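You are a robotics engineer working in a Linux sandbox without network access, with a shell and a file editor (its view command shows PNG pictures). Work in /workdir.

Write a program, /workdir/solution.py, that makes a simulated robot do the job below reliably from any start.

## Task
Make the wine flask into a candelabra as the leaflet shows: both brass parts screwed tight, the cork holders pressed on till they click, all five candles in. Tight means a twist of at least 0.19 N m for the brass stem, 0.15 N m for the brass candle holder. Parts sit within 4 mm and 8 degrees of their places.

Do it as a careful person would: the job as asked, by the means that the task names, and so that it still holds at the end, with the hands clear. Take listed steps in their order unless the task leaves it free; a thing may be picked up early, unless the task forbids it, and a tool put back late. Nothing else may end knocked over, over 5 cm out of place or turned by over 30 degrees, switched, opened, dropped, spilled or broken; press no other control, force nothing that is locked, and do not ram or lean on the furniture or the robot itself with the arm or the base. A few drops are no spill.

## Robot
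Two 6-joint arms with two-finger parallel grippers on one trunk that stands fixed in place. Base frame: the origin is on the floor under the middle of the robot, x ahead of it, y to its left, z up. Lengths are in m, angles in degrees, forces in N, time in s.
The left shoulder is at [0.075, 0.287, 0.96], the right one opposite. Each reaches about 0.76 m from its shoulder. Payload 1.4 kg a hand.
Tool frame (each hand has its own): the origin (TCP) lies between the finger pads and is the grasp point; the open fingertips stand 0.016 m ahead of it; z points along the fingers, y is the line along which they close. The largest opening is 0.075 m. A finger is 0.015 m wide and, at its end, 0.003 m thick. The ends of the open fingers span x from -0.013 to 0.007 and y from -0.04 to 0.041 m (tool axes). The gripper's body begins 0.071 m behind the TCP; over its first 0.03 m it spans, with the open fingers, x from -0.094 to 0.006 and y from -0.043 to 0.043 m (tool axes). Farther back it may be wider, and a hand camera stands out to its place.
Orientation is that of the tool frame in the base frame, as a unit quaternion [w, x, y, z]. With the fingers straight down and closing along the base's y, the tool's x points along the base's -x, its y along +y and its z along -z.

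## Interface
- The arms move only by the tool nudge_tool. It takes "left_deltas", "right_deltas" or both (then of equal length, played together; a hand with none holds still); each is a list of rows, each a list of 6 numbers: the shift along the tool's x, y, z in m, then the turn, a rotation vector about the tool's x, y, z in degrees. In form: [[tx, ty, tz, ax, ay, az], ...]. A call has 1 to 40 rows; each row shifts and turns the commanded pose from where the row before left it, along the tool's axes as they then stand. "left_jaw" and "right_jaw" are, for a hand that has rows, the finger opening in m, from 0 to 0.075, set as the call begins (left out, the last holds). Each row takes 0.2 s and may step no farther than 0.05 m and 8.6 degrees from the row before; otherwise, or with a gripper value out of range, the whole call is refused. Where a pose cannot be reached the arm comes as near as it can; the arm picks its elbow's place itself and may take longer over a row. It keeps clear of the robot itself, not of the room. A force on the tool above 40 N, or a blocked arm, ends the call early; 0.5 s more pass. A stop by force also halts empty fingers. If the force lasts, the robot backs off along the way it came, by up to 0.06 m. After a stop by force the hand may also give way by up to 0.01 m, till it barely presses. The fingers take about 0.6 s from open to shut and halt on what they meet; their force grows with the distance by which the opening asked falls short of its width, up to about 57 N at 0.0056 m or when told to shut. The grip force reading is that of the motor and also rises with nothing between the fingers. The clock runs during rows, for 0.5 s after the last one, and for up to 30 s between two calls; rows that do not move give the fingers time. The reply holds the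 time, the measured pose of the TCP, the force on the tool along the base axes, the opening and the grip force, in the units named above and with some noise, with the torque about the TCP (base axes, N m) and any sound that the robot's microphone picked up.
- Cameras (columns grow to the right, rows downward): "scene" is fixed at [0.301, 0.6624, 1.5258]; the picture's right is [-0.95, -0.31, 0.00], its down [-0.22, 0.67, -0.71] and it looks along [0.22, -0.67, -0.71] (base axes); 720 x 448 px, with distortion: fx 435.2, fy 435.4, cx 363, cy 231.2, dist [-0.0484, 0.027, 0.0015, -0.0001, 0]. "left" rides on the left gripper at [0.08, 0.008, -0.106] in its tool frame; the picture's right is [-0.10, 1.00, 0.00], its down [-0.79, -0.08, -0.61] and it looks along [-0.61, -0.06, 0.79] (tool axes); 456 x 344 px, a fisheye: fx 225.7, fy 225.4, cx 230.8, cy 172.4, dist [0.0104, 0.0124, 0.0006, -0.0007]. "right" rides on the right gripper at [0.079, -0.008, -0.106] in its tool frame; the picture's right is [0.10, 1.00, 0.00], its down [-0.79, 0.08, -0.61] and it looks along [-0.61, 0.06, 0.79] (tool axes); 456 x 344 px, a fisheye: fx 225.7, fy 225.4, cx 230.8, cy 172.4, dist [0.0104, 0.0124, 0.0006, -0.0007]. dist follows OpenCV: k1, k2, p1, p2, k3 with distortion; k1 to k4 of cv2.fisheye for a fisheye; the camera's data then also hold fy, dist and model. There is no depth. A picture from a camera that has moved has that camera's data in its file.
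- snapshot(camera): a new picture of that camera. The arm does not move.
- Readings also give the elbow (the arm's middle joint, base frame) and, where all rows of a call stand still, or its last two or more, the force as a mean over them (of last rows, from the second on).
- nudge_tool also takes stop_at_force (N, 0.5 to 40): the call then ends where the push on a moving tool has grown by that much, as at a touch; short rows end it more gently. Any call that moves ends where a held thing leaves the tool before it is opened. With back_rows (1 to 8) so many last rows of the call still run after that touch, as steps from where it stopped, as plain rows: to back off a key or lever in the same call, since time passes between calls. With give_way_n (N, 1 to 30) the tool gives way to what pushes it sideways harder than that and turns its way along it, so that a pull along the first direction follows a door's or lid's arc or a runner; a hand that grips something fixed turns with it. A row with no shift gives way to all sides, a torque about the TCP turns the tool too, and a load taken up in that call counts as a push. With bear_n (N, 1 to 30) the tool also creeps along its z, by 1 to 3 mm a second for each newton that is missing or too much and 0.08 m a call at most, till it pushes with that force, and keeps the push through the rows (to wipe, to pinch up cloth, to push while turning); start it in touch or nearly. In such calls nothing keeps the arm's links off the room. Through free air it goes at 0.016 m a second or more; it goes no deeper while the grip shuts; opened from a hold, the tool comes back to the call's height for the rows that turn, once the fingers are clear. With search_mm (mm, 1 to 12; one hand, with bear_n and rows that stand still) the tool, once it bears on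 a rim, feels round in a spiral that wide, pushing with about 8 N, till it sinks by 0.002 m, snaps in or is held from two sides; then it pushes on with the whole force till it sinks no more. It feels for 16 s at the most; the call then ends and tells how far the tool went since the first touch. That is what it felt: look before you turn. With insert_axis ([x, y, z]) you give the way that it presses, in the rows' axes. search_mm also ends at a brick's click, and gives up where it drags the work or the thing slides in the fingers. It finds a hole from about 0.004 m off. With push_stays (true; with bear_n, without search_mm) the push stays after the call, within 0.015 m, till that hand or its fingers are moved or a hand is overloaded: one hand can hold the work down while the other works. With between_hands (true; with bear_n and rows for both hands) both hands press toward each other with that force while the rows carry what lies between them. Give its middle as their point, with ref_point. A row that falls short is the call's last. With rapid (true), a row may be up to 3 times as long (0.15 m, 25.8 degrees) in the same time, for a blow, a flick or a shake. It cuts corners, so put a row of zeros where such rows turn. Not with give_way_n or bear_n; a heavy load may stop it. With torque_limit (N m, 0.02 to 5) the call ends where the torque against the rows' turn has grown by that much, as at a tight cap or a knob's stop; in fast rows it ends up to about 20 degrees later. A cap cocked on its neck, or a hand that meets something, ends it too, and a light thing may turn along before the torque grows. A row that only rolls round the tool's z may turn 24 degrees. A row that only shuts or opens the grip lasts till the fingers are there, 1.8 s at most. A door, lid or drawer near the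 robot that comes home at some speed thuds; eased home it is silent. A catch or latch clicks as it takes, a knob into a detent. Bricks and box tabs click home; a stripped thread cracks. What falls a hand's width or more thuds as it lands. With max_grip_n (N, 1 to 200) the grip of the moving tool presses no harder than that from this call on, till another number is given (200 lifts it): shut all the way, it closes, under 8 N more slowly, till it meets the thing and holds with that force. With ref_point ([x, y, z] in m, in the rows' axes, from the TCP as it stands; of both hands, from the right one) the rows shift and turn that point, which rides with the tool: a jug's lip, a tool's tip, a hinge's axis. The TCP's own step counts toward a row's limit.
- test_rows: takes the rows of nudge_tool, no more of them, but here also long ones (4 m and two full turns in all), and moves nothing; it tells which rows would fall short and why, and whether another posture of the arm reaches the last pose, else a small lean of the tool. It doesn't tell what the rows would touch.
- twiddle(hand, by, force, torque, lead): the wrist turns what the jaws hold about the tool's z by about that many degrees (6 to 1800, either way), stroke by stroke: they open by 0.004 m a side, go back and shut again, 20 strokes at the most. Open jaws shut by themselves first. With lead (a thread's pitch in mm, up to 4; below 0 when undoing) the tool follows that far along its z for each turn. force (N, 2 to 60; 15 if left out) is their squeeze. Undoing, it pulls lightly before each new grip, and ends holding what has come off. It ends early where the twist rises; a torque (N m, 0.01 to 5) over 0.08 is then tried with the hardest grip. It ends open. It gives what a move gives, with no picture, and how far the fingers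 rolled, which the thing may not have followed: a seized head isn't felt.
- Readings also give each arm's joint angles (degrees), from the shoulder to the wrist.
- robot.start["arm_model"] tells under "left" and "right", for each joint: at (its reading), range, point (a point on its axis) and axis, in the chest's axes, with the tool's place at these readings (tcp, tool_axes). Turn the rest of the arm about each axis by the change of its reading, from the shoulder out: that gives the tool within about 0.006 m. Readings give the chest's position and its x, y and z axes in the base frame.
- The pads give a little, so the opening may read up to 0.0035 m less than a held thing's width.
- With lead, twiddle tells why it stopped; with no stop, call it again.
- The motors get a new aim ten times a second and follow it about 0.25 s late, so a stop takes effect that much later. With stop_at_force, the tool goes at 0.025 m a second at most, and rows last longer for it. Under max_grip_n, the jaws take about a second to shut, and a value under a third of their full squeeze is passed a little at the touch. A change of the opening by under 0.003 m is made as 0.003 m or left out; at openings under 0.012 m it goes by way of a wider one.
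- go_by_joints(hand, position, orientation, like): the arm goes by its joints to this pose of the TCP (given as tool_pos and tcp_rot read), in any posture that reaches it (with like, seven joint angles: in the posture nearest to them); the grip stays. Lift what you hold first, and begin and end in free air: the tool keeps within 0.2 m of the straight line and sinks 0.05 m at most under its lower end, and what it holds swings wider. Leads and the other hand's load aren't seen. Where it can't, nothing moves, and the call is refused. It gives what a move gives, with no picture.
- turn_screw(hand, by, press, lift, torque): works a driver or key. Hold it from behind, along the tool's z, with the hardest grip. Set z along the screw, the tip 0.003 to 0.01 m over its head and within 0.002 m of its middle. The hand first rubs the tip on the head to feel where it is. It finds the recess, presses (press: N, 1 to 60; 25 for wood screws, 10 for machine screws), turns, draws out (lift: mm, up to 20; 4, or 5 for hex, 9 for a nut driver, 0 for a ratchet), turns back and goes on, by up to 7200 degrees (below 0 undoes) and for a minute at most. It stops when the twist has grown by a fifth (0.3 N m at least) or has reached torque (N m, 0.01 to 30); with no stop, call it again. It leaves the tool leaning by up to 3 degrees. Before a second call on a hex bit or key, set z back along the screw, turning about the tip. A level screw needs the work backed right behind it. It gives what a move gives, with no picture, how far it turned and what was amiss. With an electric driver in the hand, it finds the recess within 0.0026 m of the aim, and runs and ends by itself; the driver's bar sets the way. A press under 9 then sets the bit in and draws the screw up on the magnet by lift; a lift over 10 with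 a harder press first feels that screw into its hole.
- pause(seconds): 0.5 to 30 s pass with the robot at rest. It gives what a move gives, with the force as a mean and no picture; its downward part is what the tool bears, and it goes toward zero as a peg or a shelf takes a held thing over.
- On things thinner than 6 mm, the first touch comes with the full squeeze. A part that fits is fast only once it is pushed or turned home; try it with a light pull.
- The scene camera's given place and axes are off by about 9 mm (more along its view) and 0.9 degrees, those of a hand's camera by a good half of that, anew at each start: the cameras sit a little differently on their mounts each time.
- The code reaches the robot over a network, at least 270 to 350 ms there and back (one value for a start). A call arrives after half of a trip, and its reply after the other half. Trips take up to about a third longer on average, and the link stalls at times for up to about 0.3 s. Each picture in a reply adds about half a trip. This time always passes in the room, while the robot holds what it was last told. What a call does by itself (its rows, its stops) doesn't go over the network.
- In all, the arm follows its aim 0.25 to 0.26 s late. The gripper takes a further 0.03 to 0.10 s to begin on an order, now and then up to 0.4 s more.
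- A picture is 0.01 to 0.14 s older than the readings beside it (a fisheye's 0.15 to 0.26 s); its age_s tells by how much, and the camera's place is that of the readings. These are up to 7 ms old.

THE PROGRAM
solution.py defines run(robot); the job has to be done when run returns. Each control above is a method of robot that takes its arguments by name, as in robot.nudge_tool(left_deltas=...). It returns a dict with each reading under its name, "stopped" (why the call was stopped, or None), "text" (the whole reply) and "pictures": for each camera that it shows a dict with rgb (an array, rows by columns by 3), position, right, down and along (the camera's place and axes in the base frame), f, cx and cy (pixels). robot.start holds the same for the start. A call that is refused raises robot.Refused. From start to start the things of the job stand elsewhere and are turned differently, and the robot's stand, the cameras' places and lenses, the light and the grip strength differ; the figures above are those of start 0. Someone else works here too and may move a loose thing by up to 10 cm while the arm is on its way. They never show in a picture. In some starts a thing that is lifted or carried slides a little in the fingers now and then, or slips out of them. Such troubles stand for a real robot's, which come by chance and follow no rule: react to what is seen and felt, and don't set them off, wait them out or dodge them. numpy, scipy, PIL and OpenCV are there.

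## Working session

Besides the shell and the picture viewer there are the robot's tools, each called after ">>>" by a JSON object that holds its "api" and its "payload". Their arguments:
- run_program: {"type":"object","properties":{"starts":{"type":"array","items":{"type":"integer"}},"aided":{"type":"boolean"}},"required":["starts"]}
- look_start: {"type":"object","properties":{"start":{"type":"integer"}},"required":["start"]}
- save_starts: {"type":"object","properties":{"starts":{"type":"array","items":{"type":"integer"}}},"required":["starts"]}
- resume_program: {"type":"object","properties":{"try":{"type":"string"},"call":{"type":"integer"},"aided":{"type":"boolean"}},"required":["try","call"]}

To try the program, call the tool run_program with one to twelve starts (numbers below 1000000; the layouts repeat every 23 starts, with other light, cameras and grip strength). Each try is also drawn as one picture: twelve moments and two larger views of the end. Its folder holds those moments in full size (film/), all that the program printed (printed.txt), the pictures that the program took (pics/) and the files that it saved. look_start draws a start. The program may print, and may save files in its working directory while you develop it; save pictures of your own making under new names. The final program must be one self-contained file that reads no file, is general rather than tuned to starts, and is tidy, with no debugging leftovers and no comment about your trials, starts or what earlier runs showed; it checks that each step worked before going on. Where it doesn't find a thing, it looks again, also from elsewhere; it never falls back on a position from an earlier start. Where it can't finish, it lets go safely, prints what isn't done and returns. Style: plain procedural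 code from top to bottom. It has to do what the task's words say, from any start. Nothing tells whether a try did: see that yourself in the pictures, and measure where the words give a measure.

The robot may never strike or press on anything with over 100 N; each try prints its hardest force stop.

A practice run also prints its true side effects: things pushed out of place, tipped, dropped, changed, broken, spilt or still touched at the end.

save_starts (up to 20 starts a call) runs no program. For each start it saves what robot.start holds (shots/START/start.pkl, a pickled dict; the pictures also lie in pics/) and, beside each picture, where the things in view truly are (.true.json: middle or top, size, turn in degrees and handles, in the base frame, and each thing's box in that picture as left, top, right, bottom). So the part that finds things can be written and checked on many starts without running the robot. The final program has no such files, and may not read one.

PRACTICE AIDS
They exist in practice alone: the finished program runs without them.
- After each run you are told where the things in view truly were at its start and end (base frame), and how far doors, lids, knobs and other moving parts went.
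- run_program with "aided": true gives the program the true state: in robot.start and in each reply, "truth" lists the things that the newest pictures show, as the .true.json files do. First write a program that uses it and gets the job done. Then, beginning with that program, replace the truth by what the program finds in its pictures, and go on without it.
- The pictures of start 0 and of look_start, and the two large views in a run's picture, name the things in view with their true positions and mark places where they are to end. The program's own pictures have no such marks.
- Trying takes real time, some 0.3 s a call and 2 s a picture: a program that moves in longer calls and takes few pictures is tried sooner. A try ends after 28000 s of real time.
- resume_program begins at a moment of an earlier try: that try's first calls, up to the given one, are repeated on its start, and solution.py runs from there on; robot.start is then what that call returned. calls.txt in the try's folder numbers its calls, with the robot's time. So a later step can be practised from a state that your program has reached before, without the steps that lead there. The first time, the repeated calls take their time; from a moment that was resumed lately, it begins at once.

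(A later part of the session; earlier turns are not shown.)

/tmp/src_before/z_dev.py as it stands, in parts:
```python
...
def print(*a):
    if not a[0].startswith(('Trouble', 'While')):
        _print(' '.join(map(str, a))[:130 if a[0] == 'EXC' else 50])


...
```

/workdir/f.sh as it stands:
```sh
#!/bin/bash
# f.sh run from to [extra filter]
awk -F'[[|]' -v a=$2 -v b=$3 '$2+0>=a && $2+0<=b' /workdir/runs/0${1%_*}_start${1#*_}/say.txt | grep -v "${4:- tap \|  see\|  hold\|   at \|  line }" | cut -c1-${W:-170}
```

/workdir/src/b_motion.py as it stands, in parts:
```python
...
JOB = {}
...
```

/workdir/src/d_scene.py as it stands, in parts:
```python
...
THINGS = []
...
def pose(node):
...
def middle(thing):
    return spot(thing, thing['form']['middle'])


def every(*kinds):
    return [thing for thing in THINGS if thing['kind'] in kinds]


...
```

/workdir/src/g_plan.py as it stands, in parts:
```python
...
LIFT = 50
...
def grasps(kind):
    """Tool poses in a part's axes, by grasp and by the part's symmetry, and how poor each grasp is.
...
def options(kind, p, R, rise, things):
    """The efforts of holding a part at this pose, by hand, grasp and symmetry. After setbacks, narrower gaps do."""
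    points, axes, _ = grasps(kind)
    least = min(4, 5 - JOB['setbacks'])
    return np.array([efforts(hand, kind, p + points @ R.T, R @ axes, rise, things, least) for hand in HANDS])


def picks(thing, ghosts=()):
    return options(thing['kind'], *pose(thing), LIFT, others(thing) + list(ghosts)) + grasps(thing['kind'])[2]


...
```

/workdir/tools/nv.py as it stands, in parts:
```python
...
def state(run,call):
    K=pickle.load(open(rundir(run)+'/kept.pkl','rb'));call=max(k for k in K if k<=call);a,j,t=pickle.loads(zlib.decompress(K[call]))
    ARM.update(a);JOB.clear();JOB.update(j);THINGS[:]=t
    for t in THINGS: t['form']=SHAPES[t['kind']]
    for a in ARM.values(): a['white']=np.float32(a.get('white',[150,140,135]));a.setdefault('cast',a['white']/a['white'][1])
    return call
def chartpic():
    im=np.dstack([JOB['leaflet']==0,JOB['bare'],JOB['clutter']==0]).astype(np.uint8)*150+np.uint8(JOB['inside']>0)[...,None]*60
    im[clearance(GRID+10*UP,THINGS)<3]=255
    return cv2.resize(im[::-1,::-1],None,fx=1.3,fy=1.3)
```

```bash
cd /workdir && cat src/e_vision.py; ls runs/048_start228/pics | grep png | awk -F_ '$1>560 && $1<720' | tr '\n' ' '
```

```text
# ---------------------------------------------------------------- matching shapes to pictures

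def balance(arm, rgb, *table_colour):
    """Tells from the green table how white looks to an arm's camera."""
    table = cv2.inRange(cv2.cvtColor(rgb / arm['cast'], cv2.COLOR_RGB2HSV), *table_colour) > 0
    if table.sum() > 2000:
        arm['white'] = np.median(rgb[table], 0) / np.float32([0.78, 1, 0.89])


def develop(hand, raw):
    """Prepares a hand camera's picture: its edges by direction, its colours and its rays."""
    rgb = np.asarray(raw['rgb'], np.float32)
    picture = dict(hand=hand, camera=ARM[hand]['camera'], focal=np.array([raw['f'], raw['fy']]),
                   centre=np.array([raw['cx'], raw['cy']]), bend=np.r_[1, raw['dist']][::-1])
    tone = cv2.GaussianBlur(130 * (rgb / 130) ** 1.9, (0, 0), 0.6) + 25
    tone = picture['tone'] = 2.5 * tone - 1.5 * tone.mean(2, keepdims=True)
    light = 32 * cv2.blur(tone, (5, 5)).mean(2, keepdims=True)
    dx, dy = (cv2.Scharr(tone, -1, *order) / light for order in ((1, 0), (0, 1)))
    across = np.array([((c * dx + s * dy) ** 2).sum(2) for c, s, _ in level(np.arange(8) * 22.5).astype(np.float32)])
    picture['edges'] = across / (across + 3 * np.roll(across, 4, 0) + 0.05 ** 2)
    pixels = np.stack(np.meshgrid(np.arange(rgb.shape[1]), np.arange(rgb.shape[0])), -1)
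    flat = (pixels - picture['centre']) / picture['focal']
    angles = np.linspace(0, 1.5, 200)
    angle = np.interp(norm(flat), angles * np.polyval(picture['bend'], angles ** 2), angles)[..., None]
    picture['rays'] = np.concatenate([unit(flat) * np.sin(angle), np.cos(angle)], -1)
    picture['framed'] = framed(picture, pixels)
    smooth = cv2.GaussianBlur(rgb, (0, 0), 0.8) + 1
    balance(ARM[hand], smooth, (130, 0.15, 50), (175, 0.35, 300))
    hsv = cv2.cvtColor(smooth / ARM[hand]['white'], cv2.COLOR_RGB2HSV)
    hsv[..., 0] = wrap(hsv[..., 0] - 120) + 120
    picture['hsv'] = hsv
    return picture


def coloured(picture, colour):
    return cv2.inRange(picture['hsv'], *np.array(colour, float)) > 0


def framed(picture, pixels):
    size = picture['tone'].shape[1::-1]
    return ((pixels > 2) & (pixels < np.subtract(size, 3))).all(-1) & (norm(pixels - picture['centre']) < 245)


def project(picture, eye, points):
    v = (points - eye[0]) @ eye[1]
    angle = np.arctan2(norm(v[..., :2]), v[..., 2])[..., None]
    return picture['centre'] + picture['focal'] * unit(v[..., :2]) * angle * np.polyval(picture['bend'], angle ** 2)


def behind(form, p, R, eye, points):
    """Which points are hidden from the eye by a shape at this pose."""
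    start, ray = (eye - p) @ R, (points - eye) @ R
    share = np.clip(ray @ (form['middle'] - start) / norm(ray) ** 2, 0, 1)
    near = norm(start + share[:, None] * ray - form['middle']) < norm(form['size']) / 2
    if near.any():
        rate = form['planes'][..., :3] @ ray[near].T + 1e-9
        cut = -(form['planes'] @ np.r_[start, 1])[..., None] / rate
        through = np.where(rate > 0, cut, 1).min(1).clip(0, 1) - np.where(rate < 0, cut, 0).max(1).clip(0, 1)
        near[near] = form['sign'] @ through.clip(0) * norm(ray[near]) > 0.7
    return near


def blockers(hand, *but):
    """All that can be in the way of a hand's camera; the other hand's fingers are taken a little stouter."""
    other = ARM[OTHER[hand]]
    stout = dict(other['fingers'], form=fingers(round(other['opening']), 2))
    things = THINGS + [ARM[hand]['fingers'], ARM[hand]['palm'], stout, other['palm']]
    return [(thing['form'], *pose(thing)) for thing in things if all(thing['at'] != left_out['at'] for left_out in but)]


def in_sight(picture, eye, points, solids):
    clear = framed(picture, project(picture, eye, points))
    for solid in solids:
        clear[clear] = ~behind(*solid, eye[0], points[clear])
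    return clear


def outline(form, p, R, eye):
    """Points and directions of the edges and silhouettes that a shape shows to the eye."""
    local = (eye - p) @ R
    stride = max(1, round(norm(local - form['middle']) / 100 / STEP)) if len(form['planes']) else 1
    x, r, z, slope = form['sides'][::stride].T
    cosine = (r + slope * (local[2] - z)) / np.hypot(local[0] - x, local[1])
    rows = [form['edges'][::stride]]
    for side in (-1, 1):
        out = level(np.degrees(np.arctan2(local[1], local[0] - x) + side * np.arccos(cosine.clip(-1, 1))))
        rows.append(np.c_[r[:, None] * out + np.c_[x, 0 * x, z], slope[:, None] * out + UP][abs(cosine) < 1])
    rows = np.concatenate(rows)
    rows = rows[~behind(form, np.zeros(3), np.eye(3), local, rows[:, :3])]
    return p + rows[:, :3] @ R.T, rows[:, 3:] @ R.T


def as_one(picture, things, focus):
    """What a picture shows of the outlines of several things around a point, as one thing that moves with the first."""
    eye, (p, R), edges = pose(picture['camera']), pose(things[0]), []
    for thing in things:
        points, directions = outline(thing['form'], *pose(thing), eye[0])
        clear = in_sight(picture, eye, points, blockers(picture['hand'], thing))
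        near = norm(points - focus) < 0.6 * norm(eye[0] - focus)
        edges.append(np.c_[(points - p) @ R, directions @ R][clear & near])
    form = dict(NO_SHAPE, edges=np.concatenate(edges), middle=(focus - p) @ R, size=np.full(3, 30), rough=True)
    return dict(things[0], form=form, parts=things)


def nearest_edges(picture, pixels, normals, reach):
    """How far along each normal the picture has an edge, and how clear that edge is."""
    steps = np.arange(-reach - 1, reach + 1.1, 0.5)
    sideways = np.array([-1, 0, 1])[:, None, None, None] * (normals[:, None, ::-1] * [1, -1])
    places = (pixels[:, None] + steps[:, None] * normals[:, None] + sideways).astype(np.float32)
    profile = np.mean([cv2.remap(picture['tone'], at, None, cv2.INTER_CUBIC, borderMode=cv2.BORDER_REPLICATE)
                       for at in places], 0)
    slope = norm(profile[:, 2:] - profile[:, :-2]) / profile.mean((1, 2))[:, None]
    before, here, after = slope[:, :-2], slope[:, 1:-1], slope[:, 2:]
    peak = here * ((here >= before) & (here > after))
    miss = steps[2:-2] + 0.25 * (after - before) / np.maximum(2 * here - before - after, 1e-6) * (peak > 0)
    best = np.arange(len(pixels)), (np.sqrt(peak) * np.exp(-(miss / reach) ** 2)).argmax(1)
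    return miss[best], peak[best] ** 2 / (peak[best] ** 2 + 0.04 ** 2)


def leverage(normals):
    """Weights by which the few points at the ends of a long outline count as much as its sides."""
    weights = (normals @ np.linalg.inv(normals.T @ normals / len(normals) + 0.05 * np.eye(2)) * normals).sum(1)
    return weights / weights.sum()


def vote(picture, form, pixels, normals, core, motion):
    """The mix of these motions at which the outline meets most edges and the core most of its colour."""
    mean = motion.mean(0)
    by_shift = mean @ np.linalg.inv(mean.T @ mean + 0.1 * np.eye(2))
    warp = np.matvec((np.eye(len(mean)) - by_shift @ mean.T) @ (motion - mean), normals)
    _, sizes, modes = np.linalg.svd(warp / np.sqrt(len(warp)), full_matrices=False)
    reach = np.minimum(3 * norm(mean.T) + 1, 45).astype(int)
    shifts = np.mgrid[-reach[0]:reach[0] + 1, -reach[1]:reach[1] + 1].reshape(2, -1).T
    last = np.subtract(picture['tone'].shape[1::-1], 1)
    base = -0.008 * norm(shifts @ by_shift.T) ** 2
    if len(core):
        x, y = (core.round().astype(int) + shifts[:, None]).clip(0, last).T
        base += 0.5 * coloured(picture, form['colour'])[y, x].mean(0)
    some = slice(None, None, len(pixels) // 200 + 1)
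    way = (heading(normals[some]) / 22.5).round().astype(int)[:, None] % 8
    steps, results = min(int(1.3 * sizes[0]), 6), []
    for amount in np.arange(-steps, steps + 1) * 2.5 / max(steps, 2):
        x, y = ((pixels + amount * modes[0] @ motion)[some].round().astype(int) + shifts[:, None]).clip(0, last).T
        votes = leverage(normals[some]) @ picture['edges'][way, y, x] + base - 0.008 * amount ** 2
        results.append((votes.max(), amount, by_shift @ shifts[votes.argmax()] + amount * modes[0]))
    return max(results)[2]


def fitting_error(form, R, ray, focal):
    """What blur, shadows and gleams may add to a fit's shift, turn and stoutness."""
    grain = norm(ray) / focal
    blur = ((0.5 if 'rough' in form else 0.15) * grain) ** 2 * np.eye(3)
    depth = np.outer(ray, ray) * ((0.4 * grain + 0.5) / form['size'].max()) ** 2
    turned = (55 * grain) ** 2 / (norm(form['size']) ** 2 - form['size'] ** 2)
    return block_diag(blur + depth, R * turned @ R.T, 0.4 ** 2)


def match(picture, form, p, R, spread, solids, focus=None):
    """Fits a shape to the picture, from a pose that may be off by spread (shift and turn at its focus)."""
    eye = pose(picture['camera'])
    pivot = form['middle'] if focus is None else (focus - p) @ R
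    centre = p + R @ pivot
    error = fitting_error(form, R, centre - eye[0], picture['focal'][0])
    spread = np.pad(spread, (0, 1)) + error
    change = np.zeros(7)
    for reach in (0, 4, 3, 2, 1.5, 1.5):
        axes = turn(change[3:6]) @ R
        origin = centre + change[:3] - axes @ pivot
        points, directions = outline(form, origin, axes, eye[0])
        clear = in_sight(picture, eye, points, solids)
        shown = clear.sum() / max(len(clear), 1)
        if focus is not None:
            clear &= norm(points - focus) < 60
        if clear.sum() < 10:
            return dict(score=0, colour=0, shown=0, surprise=0, merit=0)
        points, directions = points[clear], directions[clear]
        pixels = project(picture, eye, points)
        by_shift = (project(picture, eye, points[:, None] + 0.1 * np.eye(3)) - pixels[:, None]) / 0.1
        by_turn = np.radians(np.cross((points - centre - change[:3])[..., None], by_shift, axis=1))
        motion = np.concatenate([by_shift, by_turn], 1)
        normals = unit(np.vecmat(directions, by_shift))[:, ::-1] * [1, -1]
        core = origin + form['core'] @ axes.T
        core = project(picture, eye, core[in_sight(picture, eye, core, solids)])
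        if not reach:
            unit_changes = np.linalg.cholesky(spread[:6, :6])
            change[:6] = unit_changes @ vote(picture, form, pixels, normals, core, unit_changes.T @ motion)
            continue
        outward = np.sign(((pixels - project(picture, eye, centre + change[:3])) * normals).sum(1))
        J = np.c_[np.matvec(motion, normals), outward]
        pixels = pixels + change[6].clip(-1, 1) * outward[:, None] * normals
        miss, clarity = nearest_edges(picture, pixels, normals, reach)
        weights = clarity / (1 + (miss / (0.4 * reach)) ** 2) / (0.6 ** 2 + len(J) / 400)
        weight, pull = J.T * weights @ J, J.T * weights @ (miss + J @ change)
        change = spread @ np.linalg.solve(np.eye(7) + weight @ spread, pull)
    x, y = pixels.round().astype(int).T
    aligned = picture['edges'][(heading(normals) / 22.5).round().astype(int) % 8, y, x]
    x, y = core.round().astype(int).T
    score = leverage(normals) @ (np.sqrt(clarity * aligned) * np.exp(-miss ** 2))
    surprise = change @ np.linalg.solve(spread, change)
    return dict(p=origin, R=axes, weight=weight, pull=pull, error=error, pixels=pixels, shown=shown, change=change,
                score=score, surprise=surprise, merit=score - 0.004 * surprise, tints=picture['hsv'][y, x],
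                colour=coloured(picture, form['colour'])[y, x].mean() if len(core) else 1)


def track(picture, thing, focus=None, least=0.5, upset=None, of=None):
    """Looks for a thing where it is expected and learns from a good fit. If it fits poorly there,
    it may have been upset by that much, itself or with the thing that it is part of."""
    centre = middle(thing) if focus is None else focus
    J = sensitivity(thing, centre) - sensitivity(picture['camera'], centre)
    spread, solids = J @ JOB['spread'] @ J.T, blockers(picture['hand'], *thing.get('parts', [thing]))
    fit = dict(match(picture, thing['form'], *pose(thing), spread, solids, focus), upset=False)
    if upset is not None and fit['merit'] < (0.72 if focus is None else least):
        own = J[:, (of or thing)['at']]
        other = match(picture, thing['form'], *pose(thing), spread + own @ variance(upset) @ own.T, solids, focus)
        if other['merit'] > fit['merit'] + 0.08 + 0.5 * max(fit['colour'] - other['colour'], 0):
            fit = dict(other, upset=True)
    fit['good'] = fit['score'] > least + 0.05 * fit['upset'] and fit['surprise'] < 30
    if thing['parent'] is None and focus is None:
        fit['good'] &= fit['colour'] > 0.2 + 0.1 * fit['upset'] and fit['shown'] > 0.4
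    if fit['good']:
        if fit['upset']:
            loosen(of or thing, upset)
        doubt = max(1, 9 - 10 * fit['score']) * max(1, fit['surprise'] / 6)
        learn(np.pad(J, ((0, 1), (0, 0))), fit['weight'] / doubt, fit['pull'] / doubt, fit['error'] * doubt)
    note(picture, thing, fit)
    return fit


def photograph(hand):
    allow_for_play()
    return develop(hand, JOB['robot'].snapshot(camera=hand)['pictures'][hand])


561_right.png 568_right.png 570_right.png 572_right.png 577_right.png 588_right.png 593_right.png 597_right.png 601_right.png 607_right.png 610_right.png 612_right.png 616_right.png 621_right.png 622_left.png 632_right.png 633_left.png 640_right.png 641_left.png 646_right.png 647_left.png 650_right.png 651_left.png 653_right.png 654_left.png 656_right.png 657_left.png 661_left.png 662_right.png 668_right.png 669_right.png 681_right.png 693_right.png 702_right.png 712_right.png 
```

```bash
cd /workdir && cat > /tmp/m.py <<'E'
import cv2,glob,numpy as np,sys
d='runs/048_start228/pics/'
fs=sorted(glob.glob(d+'*.png'),key=lambda f:int(f.split('/')[-1].split('_')[0]))
fs=[f for f in fs if 535<=int(f.split('/')[-1].split('_')[0])<=670]
print(len(fs))
fs=fs[-36:]
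ims=[]
for f in fs:
    im=cv2.imread(f); im=cv2.resize(im,(304,229)); cv2.putText(im,f.split('/')[-1][:-4],(4,16),0,0.5,(0,0,255),2); ims.append(im)
while len(ims)%6: ims.append(0*ims[0])
cv2.imwrite('v/a.png',np.vstack([np.hstack(ims[i:i+6]) for i in range(0,len(ims),6)]))
E
python3 /tmp/m.py
```

```text
44
```

View /workdir/v/a.png

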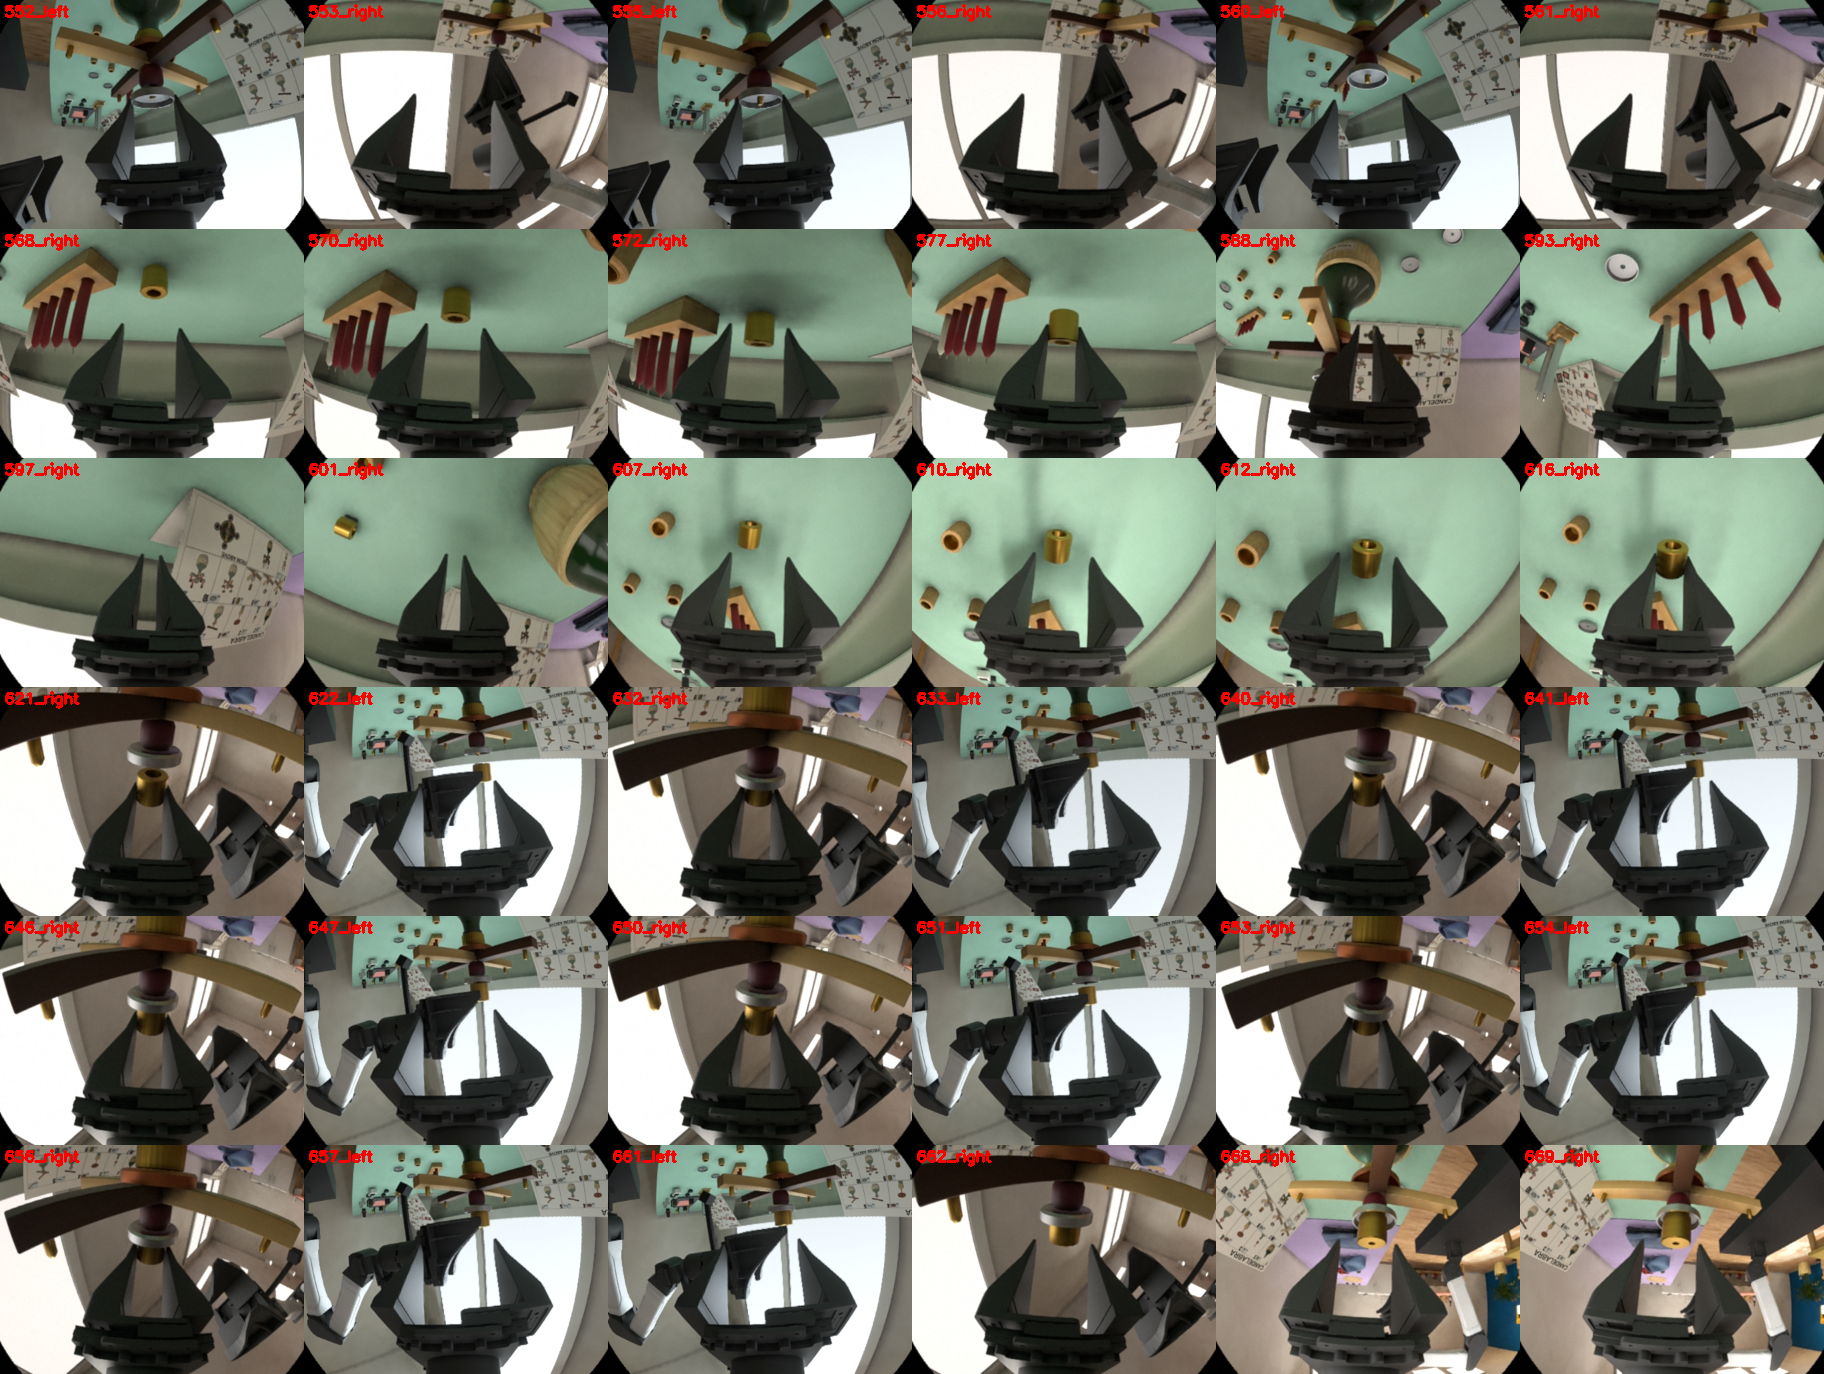

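```bash
cd /workdir && ls exp tools; cat tools/nv.py; cat py; cat src/d_scene.py; cat runs/048_start228/pics/607_right.json
```

```text
exp:
base.py
blind.py
drift.py
e1.py
e2.py
e3.py
e4.py
far.py
kin.py
p1.py
strip.py
t0.py
t1.py
t2.py
t3.py
t4.py
t5.py
t6.py
t7.py
t8.py
u1.py
upto.py
v1.py

tools:
an1.py
an2.py
an3.py
an4.py
an5.py
ba.py
calib.py
calls.py
ct.py
d1.py
d2.py
d3.py
d4.py
d5.py
d6.py
d7.py
dry.py
dv.py
ed.py
end.py
fine.py
fitfinger.py
fitshape.py
g1.py
geo.py
j.py
kk.py
lint.py
nv.py
ortho.py
ov.py
q.py
rp.py
rs.py
rsc.py
s1.py
s2.py
s3.py
s4.py
s5.py
s6.py
s7.py
s8.py
s9.py
sh.py
sheet.py
side.py
st.py
tab.py
tr.py
tw.py
vis0.py
w.py
wb.py
import sys,pickle,glob,time,numpy as np,cv2,types,copy
sys.path.insert(0,'/workdir/tools')
from sheet import sheet,rundir
np.set_printoptions(precision=2,suppress=True,linewidth=200)
NOTES=[]
import traceback as _tb
def note(picture,thing,fit): NOTES.append((picture,thing,dict(fit,kind=thing['kind']) if thing else fit))
def say(*a): print(*a)
def tag(*a): pass
def keep(): pass
for f in sorted(glob.glob('/workdir/src/[a-y]_*.py')): exec(compile(open(f).read(),f,'exec'))
def log(run):
    L=pickle.load(open(rundir(run)+'/log.pkl','rb'))
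    for h in HANDS:
        f=glob.glob(rundir(run)+'/pics/000_%s.png'%h);L[0][2]['pictures'][h].setdefault('rgb',cv2.imread(f[0])[...,::-1] if f else np.zeros((9,9,3)))
    return L
def pictures(L): return [(t,c,cam,p,r) for t,c,r in L[1:] for cam,p in r.get('pictures',{}).items()]
def setarm(c):
    for h in HANDS:
        a=c['arm'][h]
        if 'read' in ARM[h] and abs(ARM[h]['read']-a['read']).max()>0.02: ARM[h]['moved']=True
        ARM[h].update(joints=a.get('joints',a['read']-BACKLASH*np.tanh(1.6*(a['command']-a['read'])/FRICTION)).copy(),read=a['read'].copy(),command=a['command'].copy(),opening=float(a['opening']))
def begin(L):
    THINGS.clear();JOB.clear();NOTES.clear()
    for h in HANDS: ARM[h]=dict(errors=np.zeros(29),friction=FRICTION.copy(),bias=np.zeros(6),load=0*UP,held=None)
    take_readings(L[0][2])
    for h in HANDS: ARM[h]['command']=ARM[h]['read'].copy()
    begin_scene(L[0][2]['pictures'])
def draw(rgb,fits,sc=2,crop=None,g=0.8):
    im=cv2.resize((255*(rgb/255)**g).astype(np.uint8),None,fx=sc,fy=sc,interpolation=cv2.INTER_CUBIC)
    for f in fits:
        if 'pixels' not in f: continue
        col=(0,255,255) if f.get('good') else (255,0,0) if 'good' in f else (255,255,0)
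        u=(f['pixels']+.5)*sc-.5
        for x,y in u.round().astype(int): im[y,x]=col
        x,y=u.mean(0).astype(int);cv2.putText(im,'%s %.0f %.0f'%(f['kind'],100*f['score'],100*f['colour']),(int(x)-30,int(u[:,1].min())-3),0,.4,col)
    return im if crop is None else im[int(crop[1]*sc):int(crop[3]*sc),int(crop[0]*sc):int(crop[2]*sc)]
TRUE_NAMES={'copper drip pan':'pan','wooden bead':'bead','dark arm':'dark','pale arm':'pale','tin drip dish':'dish','red candle':'red','white candle':'white','brass stem':'stem','brass candle holder':'holder','cork candle holder':'cork'}
def truths(L):
    T={}
    for t,c,r in L:
        for x in r.get('truth') or []:
            if x['name'] in TRUE_NAMES: T[(TRUE_NAMES[x['name']],)+tuple(x['centre'])]=x
    return [(k[0],np.array(k[1:])*1e3,x) for k,x in T.items()]
def replay(run,order=None):
    L=log(run);begin(L);P=[x for x in pictures(L) if x[2]!='scene'];out=[]
    for k in order or [4,3,0,1,2,5,6,11,10,7,8,9,12,13]:
        t,c,h,p,r=P[k];setarm(c);allow_for_play();pic=develop(h,p);pic['rgb']=p['rgb'];pic['c']=c;study(pic);pic['eye']=pose(pic['camera']);out.append(pic)
    return L,out
from scipy.spatial import cKDTree
def shape_jac(fit,eye,forms,d):
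    """d(normal offset)/d(theta) from pairs of perturbed forms"""
    cols=[];X=fit['points'];Jt=fit['J'][:,:3]
    P0,D0=outline(forms[0],fit['p'],fit['R'],eye);D=unit(D0[cKDTree(P0).query(X)[1]])
    for pair in forms[1:]:
        v=[]
        for f in pair:
            P,Dn=outline(f,fit['p'],fit['R'],eye);Dn=unit(Dn);dd,i=cKDTree(np.c_[P,6*Dn]).query(np.c_[X,6*D]);e=P[i]-X;t=unit(Dn[i]+D);e-=t*(e*t).sum(1)[:,None]
            v.append(np.where(norm(e)<3*d,(e*Jt).sum(1),0))
        cols.append((v[0]-v[1])/(2*d))
    return np.array(cols).T
def variants(f,th,d): return [f(th)]+[(f(th+d*e),f(th-d*e)) for e in np.eye(len(th))]
def sv(s): return '%d_%d'%(28 if s<12 else 29,s)
def load(s,ks=range(14)):
    """survey pictures with truth-calibrated fixed cameras"""
    L=log(sv(s));begin(L);C=pickle.load(open('/workdir/v/cal%d.pkl'%s,'rb'));P=[x for x in pictures(L) if x[2]!='scene']
    for k,p,R in C['things']+C.get('more',[]): add(k,None,p,R,ON_TABLE*.3)
    for h,e in zip(HANDS,C['errors']): ARM[h]['errors']=e.copy()
    for k in ks:
        t,c,h,p,r=P[k];setarm(c);allow_for_play()
        pic=dict(develop(h,p),rgb=p['rgb'],c=c,k=k,s=s,eye=C['eyes'][k],C=C);pic['camera']=dict(parent=None,p=pic['eye'][0],R=pic['eye'][1]);yield pic
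def zoom(pic,f,size=150,mark=True,text=None):
    lo,hi=f['pixels'].min(0),f['pixels'].max(0);c=(lo+hi)/2;sc=size/((hi-lo).max()+12)
    M=np.array([[sc,0,size/2-sc*c[0]],[0,sc,size/2-sc*c[1]]]);im=cv2.warpAffine((255*(pic['rgb']/255)**.75).astype(np.uint8),M,(size,size),flags=cv2.INTER_CUBIC)
    if mark:
        for x,y in ((f['pixels']-c)*sc+size/2).round().astype(int): im[y,x]=(0,255,255)
    cv2.putText(im,text or '%s.%s %.0f %.0f'%(pic.get('s',''),pic['k'],100*f['score'],100*f['colour']),(2,10),0,.38,(0,0,255));return im
import zlib
def state(run,call):
    K=pickle.load(open(rundir(run)+'/kept.pkl','rb'));call=max(k for k in K if k<=call);a,j,t=pickle.loads(zlib.decompress(K[call]))
    ARM.update(a);JOB.clear();JOB.update(j);THINGS[:]=t
    for t in THINGS: t['form']=SHAPES[t['kind']]
    for a in ARM.values(): a['white']=np.float32(a.get('white',[150,140,135]));a.setdefault('cast',a['white']/a['white'][1])
    return call
def chartpic():
    im=np.dstack([JOB['leaflet']==0,JOB['bare'],JOB['clutter']==0]).astype(np.uint8)*150+np.uint8(JOB['inside']>0)[...,None]*60
    im[clearance(GRID+10*UP,THINGS)<3]=255
    return cv2.resize(im[::-1,::-1],None,fx=1.3,fy=1.3)
#!/bin/bash
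rm -f /workdir/v/a.png; PYTHONPATH=$PYTHONPATH:/workdir/tools:/workdir OPENBLAS_NUM_THREADS=1 python3 "$@"
# ---------------------------------------------------------------- what is where: a Kalman filter over arms and things

THINGS = []
ERROR_SPREAD = np.r_[[1.2, 1.2, 1.2, 2.5, 2.5, 3], [0, .05, .12, .2, .25, .2], [.3] * 6, [5, 3, 3], [.4, .4]]
ERROR_MEAN = np.r_[[0] * 6, [0, .05, 0, .4, .6, .1], [.25, .35, .9, .5, .25, 0], [0, 0, 0], [0, 0]]
PLAY = np.array([0.15, 0.15, 0.15, 0.2, 0.2, 0.2])          # what a joint may be off by from one pose to the next
ON_TABLE = np.array([1, 1, 0.005, 0.01, 0.01, 0.4])         # how a thing that stands on the table may be off


def begin_scene(pictures):
    JOB.update(spread=np.diag(np.tile(np.r_[ERROR_SPREAD, PLAY], 2) ** 2), fallen=set(), unseen=np.ones(GRID.shape[:2]))
    for number, hand in enumerate(HANDS):
        arm, picture = ARM[hand], pictures[hand]
        arm.update(at=slice(29 * number, 29 * number + 29), errors=np.r_[ERROR_MEAN, np.zeros(6)], looked=joints(hand))
        p, R = forward(hand, arm['read'])
        axes = Rotation.from_matrix(np.c_[picture['right'], picture['down'], picture['along']]).as_matrix()
        on_hand = (np.array(picture['position']) * 1000 - p) @ R, R.T @ axes
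        arm.update(cast=1, white=np.full(3, 140, np.float32))
        balance(arm, np.float32(picture['rgb']), (55, 0.08, 60), (200, 0.45, 300))
        arm['cast'] = arm['white'] / arm['white'][1]
        arm['camera'] = place(dict(number=-1), hand, *on_hand, [5, 4, 5, 0.45, 0.45, 0.45])
        for kind, form in (('fingers', fingers(round(arm['opening'], 1))), ('palm', PALM)):
            arm[kind] = place(dict(number=-1, kind=kind, form=form), hand, np.zeros(3), np.eye(3), np.zeros(6))


def place(thing, parent, p, R, spread):
    """Sets a thing's pose on its parent (None, a hand or a thing), and how far off it may be."""
    if 'at' not in thing:
        thing['at'] = slice(len(JOB['spread']), len(JOB['spread']) + 6)
        JOB['spread'] = np.pad(JOB['spread'], (0, 6))
    thing.update(parent=parent, p=np.array(p, float), R=R)
    JOB['spread'][thing['at']] = JOB['spread'][:, thing['at']] = 0
    loosen(thing, spread)
    return thing


def add(kind, parent, p, R, spread):
    thing = dict(number=len(JOB['spread']), kind=kind, form=SHAPES[kind], belief=0.0, tints=[], mounted=False)
    THINGS.append(place(thing, parent, p, R, spread))
    return thing


def hang(thing, parent, spread):
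    """Lets a thing ride on another parent from now on."""
    (p, R), (origin, axes) = pose(thing), pose(parent)
    place(thing, parent, (p - origin) @ axes, axes.T @ R, spread)


def variance(spread):
    """A spread has one number for each unknown, or one column for each way in which they may change together."""
    return np.diag(np.square(spread)) if np.ndim(spread) == 1 else spread @ spread.T


def loosen(thing, spread):
    JOB['spread'][thing['at'], thing['at']] += variance(spread)


def pose(node):
    if node is None:
        return np.zeros(3), np.eye(3)
    if isinstance(node, str):
        return tool(node)
    p, R = pose(node['parent'])
    return p + R @ node['p'], R @ node['R']


def spot(node, point):
    p, R = pose(node)
    return p + R @ np.asarray(point, float)


def middle(thing):
    return spot(thing, thing['form']['middle'])


def every(*kinds):
    return [thing for thing in THINGS if thing['kind'] in kinds]


def others(*things):
    return [thing for thing in THINGS if thing not in things]


def mounted(*kinds):
    return [thing for thing in every(*kinds) if thing['mounted']]


def rides_on(node, thing):
    return node is thing or (isinstance(node, dict) and rides_on(node['parent'], thing))


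def forget(thing):
    THINGS[:] = [other for other in THINGS if not rides_on(other, thing)]


def clearance(points, things):
    """About how far each point is from the nearest of these things."""
    least = np.full(points.shape[:-1], 90.0)
    for thing in things:
        form, (p, R) = thing['form'], pose(thing)
        local = (points - p) @ R
        near = (abs(local - form['middle']) < form['size'] / 2 + 90).all(-1)
        beyond = abs(local[near][:, None] - form['bounds'][:, :3]) - form['bounds'][:, 3:6]
        aside = norm(beyond[..., :2].clip(0)) - form['bounds'][:, 6]
        least[near] = np.minimum(least[near], np.hypot(aside.clip(0), beyond[..., 2].clip(0)).min(1, initial=90))
    return least


def sensitivity(node, point):
    """How a point that rides on the node shifts, and how the node turns, with each unknown."""
    J = np.zeros((6, len(JOB['spread'])))
    while isinstance(node, dict):
        R = pose(node['parent'])[1]
        lever = np.radians(np.cross(R.T, point - pose(node)[0]).T)
        J[:, node['at']] = np.block([[R, lever], [np.zeros((3, 3)), R]])
        node = node['parent']
    if node:
        p, R = true_pose(node, joints(node), nudged(ARM[node]['errors']))
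        p = p + R @ ((point - p[0]) @ R[0])
        J[:, ARM[node]['at']] = np.c_[p[1:] - p[0], turn_vector(R[1:] @ R[0].T)].T / 0.01
    return J


def learn(J, weight, pull, error):
    """Kalman update from a fit with these normal equations and this error of its own."""
    gain = JOB['spread'] @ J.T @ np.linalg.inv(np.eye(len(J)) + weight @ (J @ JOB['spread'] @ J.T + error))
    change = gain @ pull
    JOB['spread'] -= gain @ weight @ J @ JOB['spread']
    JOB['spread'] = (JOB['spread'] + JOB['spread'].T) / 2
    for arm in ARM.values():
        arm['errors'] = arm['errors'] + change[arm['at']]
    for thing in THINGS + [arm['camera'] for arm in ARM.values()]:
        thing['p'] = thing['p'] + change[thing['at']][:3]
        thing['R'] = turn(change[thing['at']][3:]) @ thing['R']


def allow_for_play():
    """The farther an arm has gone since the last picture, the less is known of its joints' play."""
    for hand, arm in ARM.items():
        kept = np.exp(-norm(joints(hand) - arm['looked']) / 25 - 0.3 * arm.pop('moved', 0))
        play_at = np.arange(29)[23:] + arm['at'].start
        arm['errors'][23:] *= kept
        JOB['spread'][play_at] *= kept
        JOB['spread'][:, play_at] *= kept
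        loosen(arm, np.sqrt(1 - kept ** 2) * np.r_[0.01 * ERROR_SPREAD, PLAY])
        arm['looked'] = joints(hand)
        arm['fingers']['form'] = fingers(round(arm['opening'], 1))



{"position": [0.5495, -0.1658, 0.9178], "right": [0.9795, 0.1335, 0.1509], "down": [0.0094, -0.7784, 0.6277], "along": [0.2012, -0.6134, -0.7637], "f": 225.7, "cx": 230.8, "cy": 172.4, "fy": 225.4, "dist": [0.0104, 0.0124, 0.0006, -0.0007], "model": "fisheye", "age_s": 0.218}
```

```bash
cd /workdir && ./f.sh 50_219 295 400 'tap|watch' | head -50; cat > /tmp/a.py <<'E'
from nv import *
c=state('50_219',340);print(c,JOB['fallen'],JOB['setbacks'])
for t in THINGS: print(t['kind'],t['mounted'],middle(t).round(),pose(t)[1][:,2].round(2),pose(t)[1][:,0].round(2))
d=every('dark')[0]
for sb in (0,2,6):
    JOB['setbacks']=sb
    P=picks(d);print(sb,P.min(),np.isfinite(P).sum())
    P=options('dark',*pose(d),LIFT,[])+grasps('dark')[2];print('alone',P.min(),np.isfinite(P).sum())
cv2.imwrite('v/a.png',chartpic())
E
./py /tmp/a.py
```

```text
[298|80]   see all l 0.74 0 False
[298|80]   ON pan l 0.70 1.00 0.94 False [ 0.2 -0.1  0.1] 0.90
[299|81]   see all r 0.77 0 False
[299|81]   ON pan r 0.59 0.97 0.93 False [-0. -0.  0.] 0.90
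[299|81] STEP put the dark arm on
[299|81] bring dark 7.93
[299|81] fetch dark left [559. 261. 753.] pitch 35.00
[306|82]   at 50 [ 2.1 -0.7 56.6] moved [ 0. -0.  0.]
[308|83]   at 20 [ 2.4 -1.3 25. ] moved [0.1 0.1 0. ]
[310|84]   at 0.30 [ 0.1 -0.9  0.8] moved [ 0.1  0.  -0. ]
[311|84]   got 17.00 [-0.1 -1.   0.3]
[313|85]   hold l 0.69 0 False [-17.3  -0.1  34.4] [-0.57 -0.   -0.82]
[314|85] TEXT ['stopped in row 13 (left hand): the held thing left the tool; the commanded pose is now the measured one']
[316|85] TROUBLE the left arm was stopped: stopped in row 13 (left hand): the held thing left the tool; the commanded pose is now the measured one 
[322|85]   watch right 4.91 244.00 True
[326|86]   watch right 3.93 216.00 True
[330|87] search ['dark'] [565. 240. 740.]
[330|87]   watch left 3.10 173.00 True
[334|88] TROUBLE the dark arm cannot be got at 
[338|88]   watch left 5.01 243.00 True
[342|89]   watch right 3.85 202.00 True
[346|90] TROUBLE the dark arm cannot be got at 
[350|90]   watch right 5.03 252.00 True
[354|91]   watch right 3.87 179.00 True
[358|92] TROUBLE the dark arm cannot be got at 
[362|92]   watch left 5.04 252.00 True
[366|93]   watch right 3.99 226.00 True
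[370|94] TROUBLE the dark arm cannot be got at 
[374|94]   watch right 5.00 247.00 True
[378|95]   watch right 3.90 206.00 True
[382|96] TROUBLE the dark arm cannot be got at 
[386|96]   watch right 4.96 236.00 True
[390|97]   watch right 3.93 183.00 True
[394|98] TROUBLE the dark arm cannot be got at 
338 {'dark'} 1
holder False [ 395. -172.  754.] [ 0. -0.  1.] [-0.51  0.86  0.  ]
bead False [411. 350. 752.] [-0.  0.  1.] [-0.94 -0.35 -0.  ]
pan True [399. -22. 954.] [0.01 0.01 1.  ] [-0.91  0.41 -0.  ]
stem True [398. -21. 967.] [0.   0.02 1.  ] [ 0.57  0.82 -0.02]
dish False [441. 191. 744.] [0. 0. 1.] [-0.35  0.94 -0.  ]
dish False [321. 348. 745.] [ 0. -0.  1.] [-0.74  0.68  0.  ]
dish False [ 372. -443.  744.] [-0. -0.  1.] [1.   0.08 0.  ]
dish False [346. 217. 744.] [-0. -0.  1.] [-0.26  0.97  0.  ]
flask True [398. -22. 841.] [ 0. -0.  1.] [-0.57  0.82  0.  ]
pale False [501. 295. 753.] [-0. -0.  1.] [-0.01  1.    0.  ]
cork False [ 532. -200.  754.] [-0. -0.  1.] [-0.8  0.6  0. ]
dish False [ 362. -336.  744.] [0. 0. 1.] [ 0.98  0.22 -0.  ]
rack False [ 481. -390.  751.] [ 0. -0.  1.] [-0.12  0.99  0.  ]
white False [ 490. -462.  787.] [ 0. -0.  1.] [-0.12  0.99  0.  ]
red False [ 486. -426.  787.] [ 0. -0.  1.] [-0.12  0.99  0.  ]
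red False [ 481. -390.  787.] [ 0. -0.  1.] [-0.12  0.99  0.  ]
red False [ 477. -355.  787.] [ 0. -0.  1.] [-0.12  0.99  0.  ]
red False [ 473. -319.  787.] [ 0. -0.  1.] [-0.12  0.99  0.  ]
cork False [ 588. -435.  754.] [ 0. -0.  1.] [-0.89  0.45  0.  ]
cork False [ 563. -334.  754.] [0. 0. 1.] [-0.99  0.13  0.  ]
cork False [571. -72. 754.] [-0. -0.  1.] [-0.83 -0.56 -0.  ]
dark False [528. 152. 749.] [ 0.89 -0.47 -0.  ] [ 0.47  0.89 -0.  ]
0 inf 0
alone inf 0
2 inf 0
alone inf 0
6 inf 0
alone inf 0
```

```bash
cd /workdir && sed -n 1,146p src/a_kin.py | grep -n "def attitude" -A8; head -c 1500 exp/t8.py; echo ......; head -c 1500 exp/t7.py; echo .....; head -c 1200 exp/u1.py; echo ....; head -c 1200 exp/v1.py; cat tools/ed.py
```

```text
82:def attitude(yaw, pitch, roll=0):
83-    """Tool axes: at pitch 0 the fingers point down, at 90 they point level toward yaw."""
84-    return spin(2, yaw) @ spin(1, 180 - pitch) @ spin(2, roll)
85-
86-
87-def chain(hand, q):
88-    """Shoulder, elbow, forearm end, wrist, wrist motor and TCP, and the tool's axes, at joint angles q."""
89-    s = SIDE[hand]
90-    R = spin(2, s * q[..., 0])
def probe(h,name,way):
    p,R=forward(h,ARM[h]['command']);rows=[]
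    for p1,R1 in way:
        rows.append(np.r_[(p1-p)@R/1000,turn_vector(R.T@R1)].tolist());p,R=p1,R1
    try: r=JOB['robot'].test_rows(**{h+'_deltas':rows});say(name,[round(inverse(h,*w)[1]) for w in way[::6]])
    except Exception as e: say(name,e)
def run(robot):
    begin_arms(robot)
    for h in HANDS: go(h,[300,-400*SIDE[h],1030],attitude(0,20))
    h='left'
    for name,y,z,ya,P in (('A',150,750,0,0),('B',0,750,-90,0),('C',0,750,-90,30),('D',100,750,-45,35),('E',0,750,-60,-15)):
        R=attitude(ya,P);probe(h,name,[(A(360,y,900),R)]+[(A(x,y,z),R) for x in range(360,170,-5)])
    R=attitude(-60,0);probe(h,'F',[(A(150,50,z),R) for z in range(1000,880,-4)])
    R=attitude(60,0);probe(h,'G',[(A(300,600,1000),R),(A(150,600,1000),R)]+[(A(150,y,750),R) for y in range(600,430,-5)])
......
VIEWS=[(300,400,0,0,75),(450,400,10,25,0),(370,300,45,20,40),(370,240,-25,12,0),(300,120,0,3,75),(430,120,10,27,0),(430,110,-75,33,30)]
def run(robot):
    begin_arms(robot)
    for h in HANDS:
        p,R=tool(h)
        if p[2]<990: go(h,np.r_[p[:2],1010],attitude(0,10))
        go(h,[240,-400*SIDE[h],1030],attitude(0,20))
    for h in HANDS:
        s=-SIDE[h]
        for x,y,ya,p,o in VIEWS:
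            go(h,[x,s*y,1005],attitude(s*ya,p),jaw=o,still=4);snap(h)
        go(h,[240,400*s,1030],attitude(0,20))
    snap('scene')
.....
def run(robot):
    begin_arms(robot);begin_scene(robot.start['pictures'])
    for hand in HANDS:
        p, R = tool(hand)
        if p[2] < 990: glide(hand, np.r_[p[:2], 1000], R, step=30)
    for hand in sorted(HANDS, key=lambda hand: SIDE[hand] * tool(hand)[0][1]): park(hand)
    for h in HANDS: travel(h,np.array([480,-SIDE[h]*200,1020]),attitude(SIDE[h]*14,35))
    D=[]
    def both(name,f,still=0):
        k={}
        for h in HANDS:
            path=np.array([ARM[h]['command']]+list(f(h)));path=np.r_[path,path[[-1]*still]];p,R=forward(h,path)
            k[h+'_deltas']=np.c_[np.einsum('nij,ni->nj', R[:-1], np.diff(p, axis=0)) / 1000, turn_vector(R[:-1].mT @ R[1:])].round(9).tolist();ARM[h]['path']=path;ARM[h]['was']=ARM[h]['read']
        take_readings(robot.nudge_tool(**k))
        for h in HANDS: ARM[h]['command']=ARM[h]['path'][-1];D.append((name,h,ARM[h]['path'],ARM[h]['was'],ARM[h]['read']))
    for name,M in (('w',np.array([0,0,0,1,1,0.])),('s',np.array([1,1,0,0,0,0.])),('e',np.array([0,0,1,0,0,0.]))):
        F=FRICTION*M
        for way in (1,-1):
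            both('pre'+name,lambda h:np.linspace(ARM[h]['command'],ARM[h]['command']-M*lag(h)+way*1.6*F,5)[1:])
        ....
LEAN = 0
_vp = viewpoint
def viewpoint(hand, target, slopes, *a):
    return _vp(hand, target, (10, 45) if slopes == (5, 25) else slopes, *a)
def rig():
    search(KIT, 3)
    every('flask')[0]['mounted'] = True
    for t in every('pale', 'dark'): t['mounted'] = True
def rig_cork():
    pegs = [(arm, np.array([x, 0, 16.])) for arm in mounted('dark', 'pale') for x in (-PEG, PEG)
            if clearance(spot(arm, [x, 0, 16])[None], mounted('cork'))[0] > 20]
    mount('cork', *min(pegs, key=lambda peg: abs(spot(*peg)[1]) / 100 + options('cork', *seat_pose('cork', *peg), 26, THINGS)[1].min().clip(0, 20)), 10.4)
def attempt(action, *a):
    try:
        action(*a)
    except RuntimeError as e:
        say('TROUBLE', e); clear_hands()
    return True
STEPS = [('s', survey), ('r', rig), ('c', rig_cork), ('c', rig_cork), ('k', set_candle), ('k', set_candle)]
def sub(f,a,b,n=None):
    import glob
    f=glob.glob('/workdir/src/%s_*'%f)[0] if len(f)==1 else f
    s=open(f).read();assert a in s,(f,a);assert n is not None or s.count(a)==1,(f,a,s.count(a));open(f,'w').write(s.replace(a,b))
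def fun(f,name,new):
    import glob,re
    f=glob.glob('/workdir/src/%s_*'%f)[0];s=open(f).read()
    m=re.search(r'^def %s\(.*?(?=^\S|\Z)'%name,s,re.S|re.M);assert m,name
    open(f,'w').write(s[:m.start()]+(new.strip('\n')+'\n\n\n' if new else '')+s[m.end():])
```

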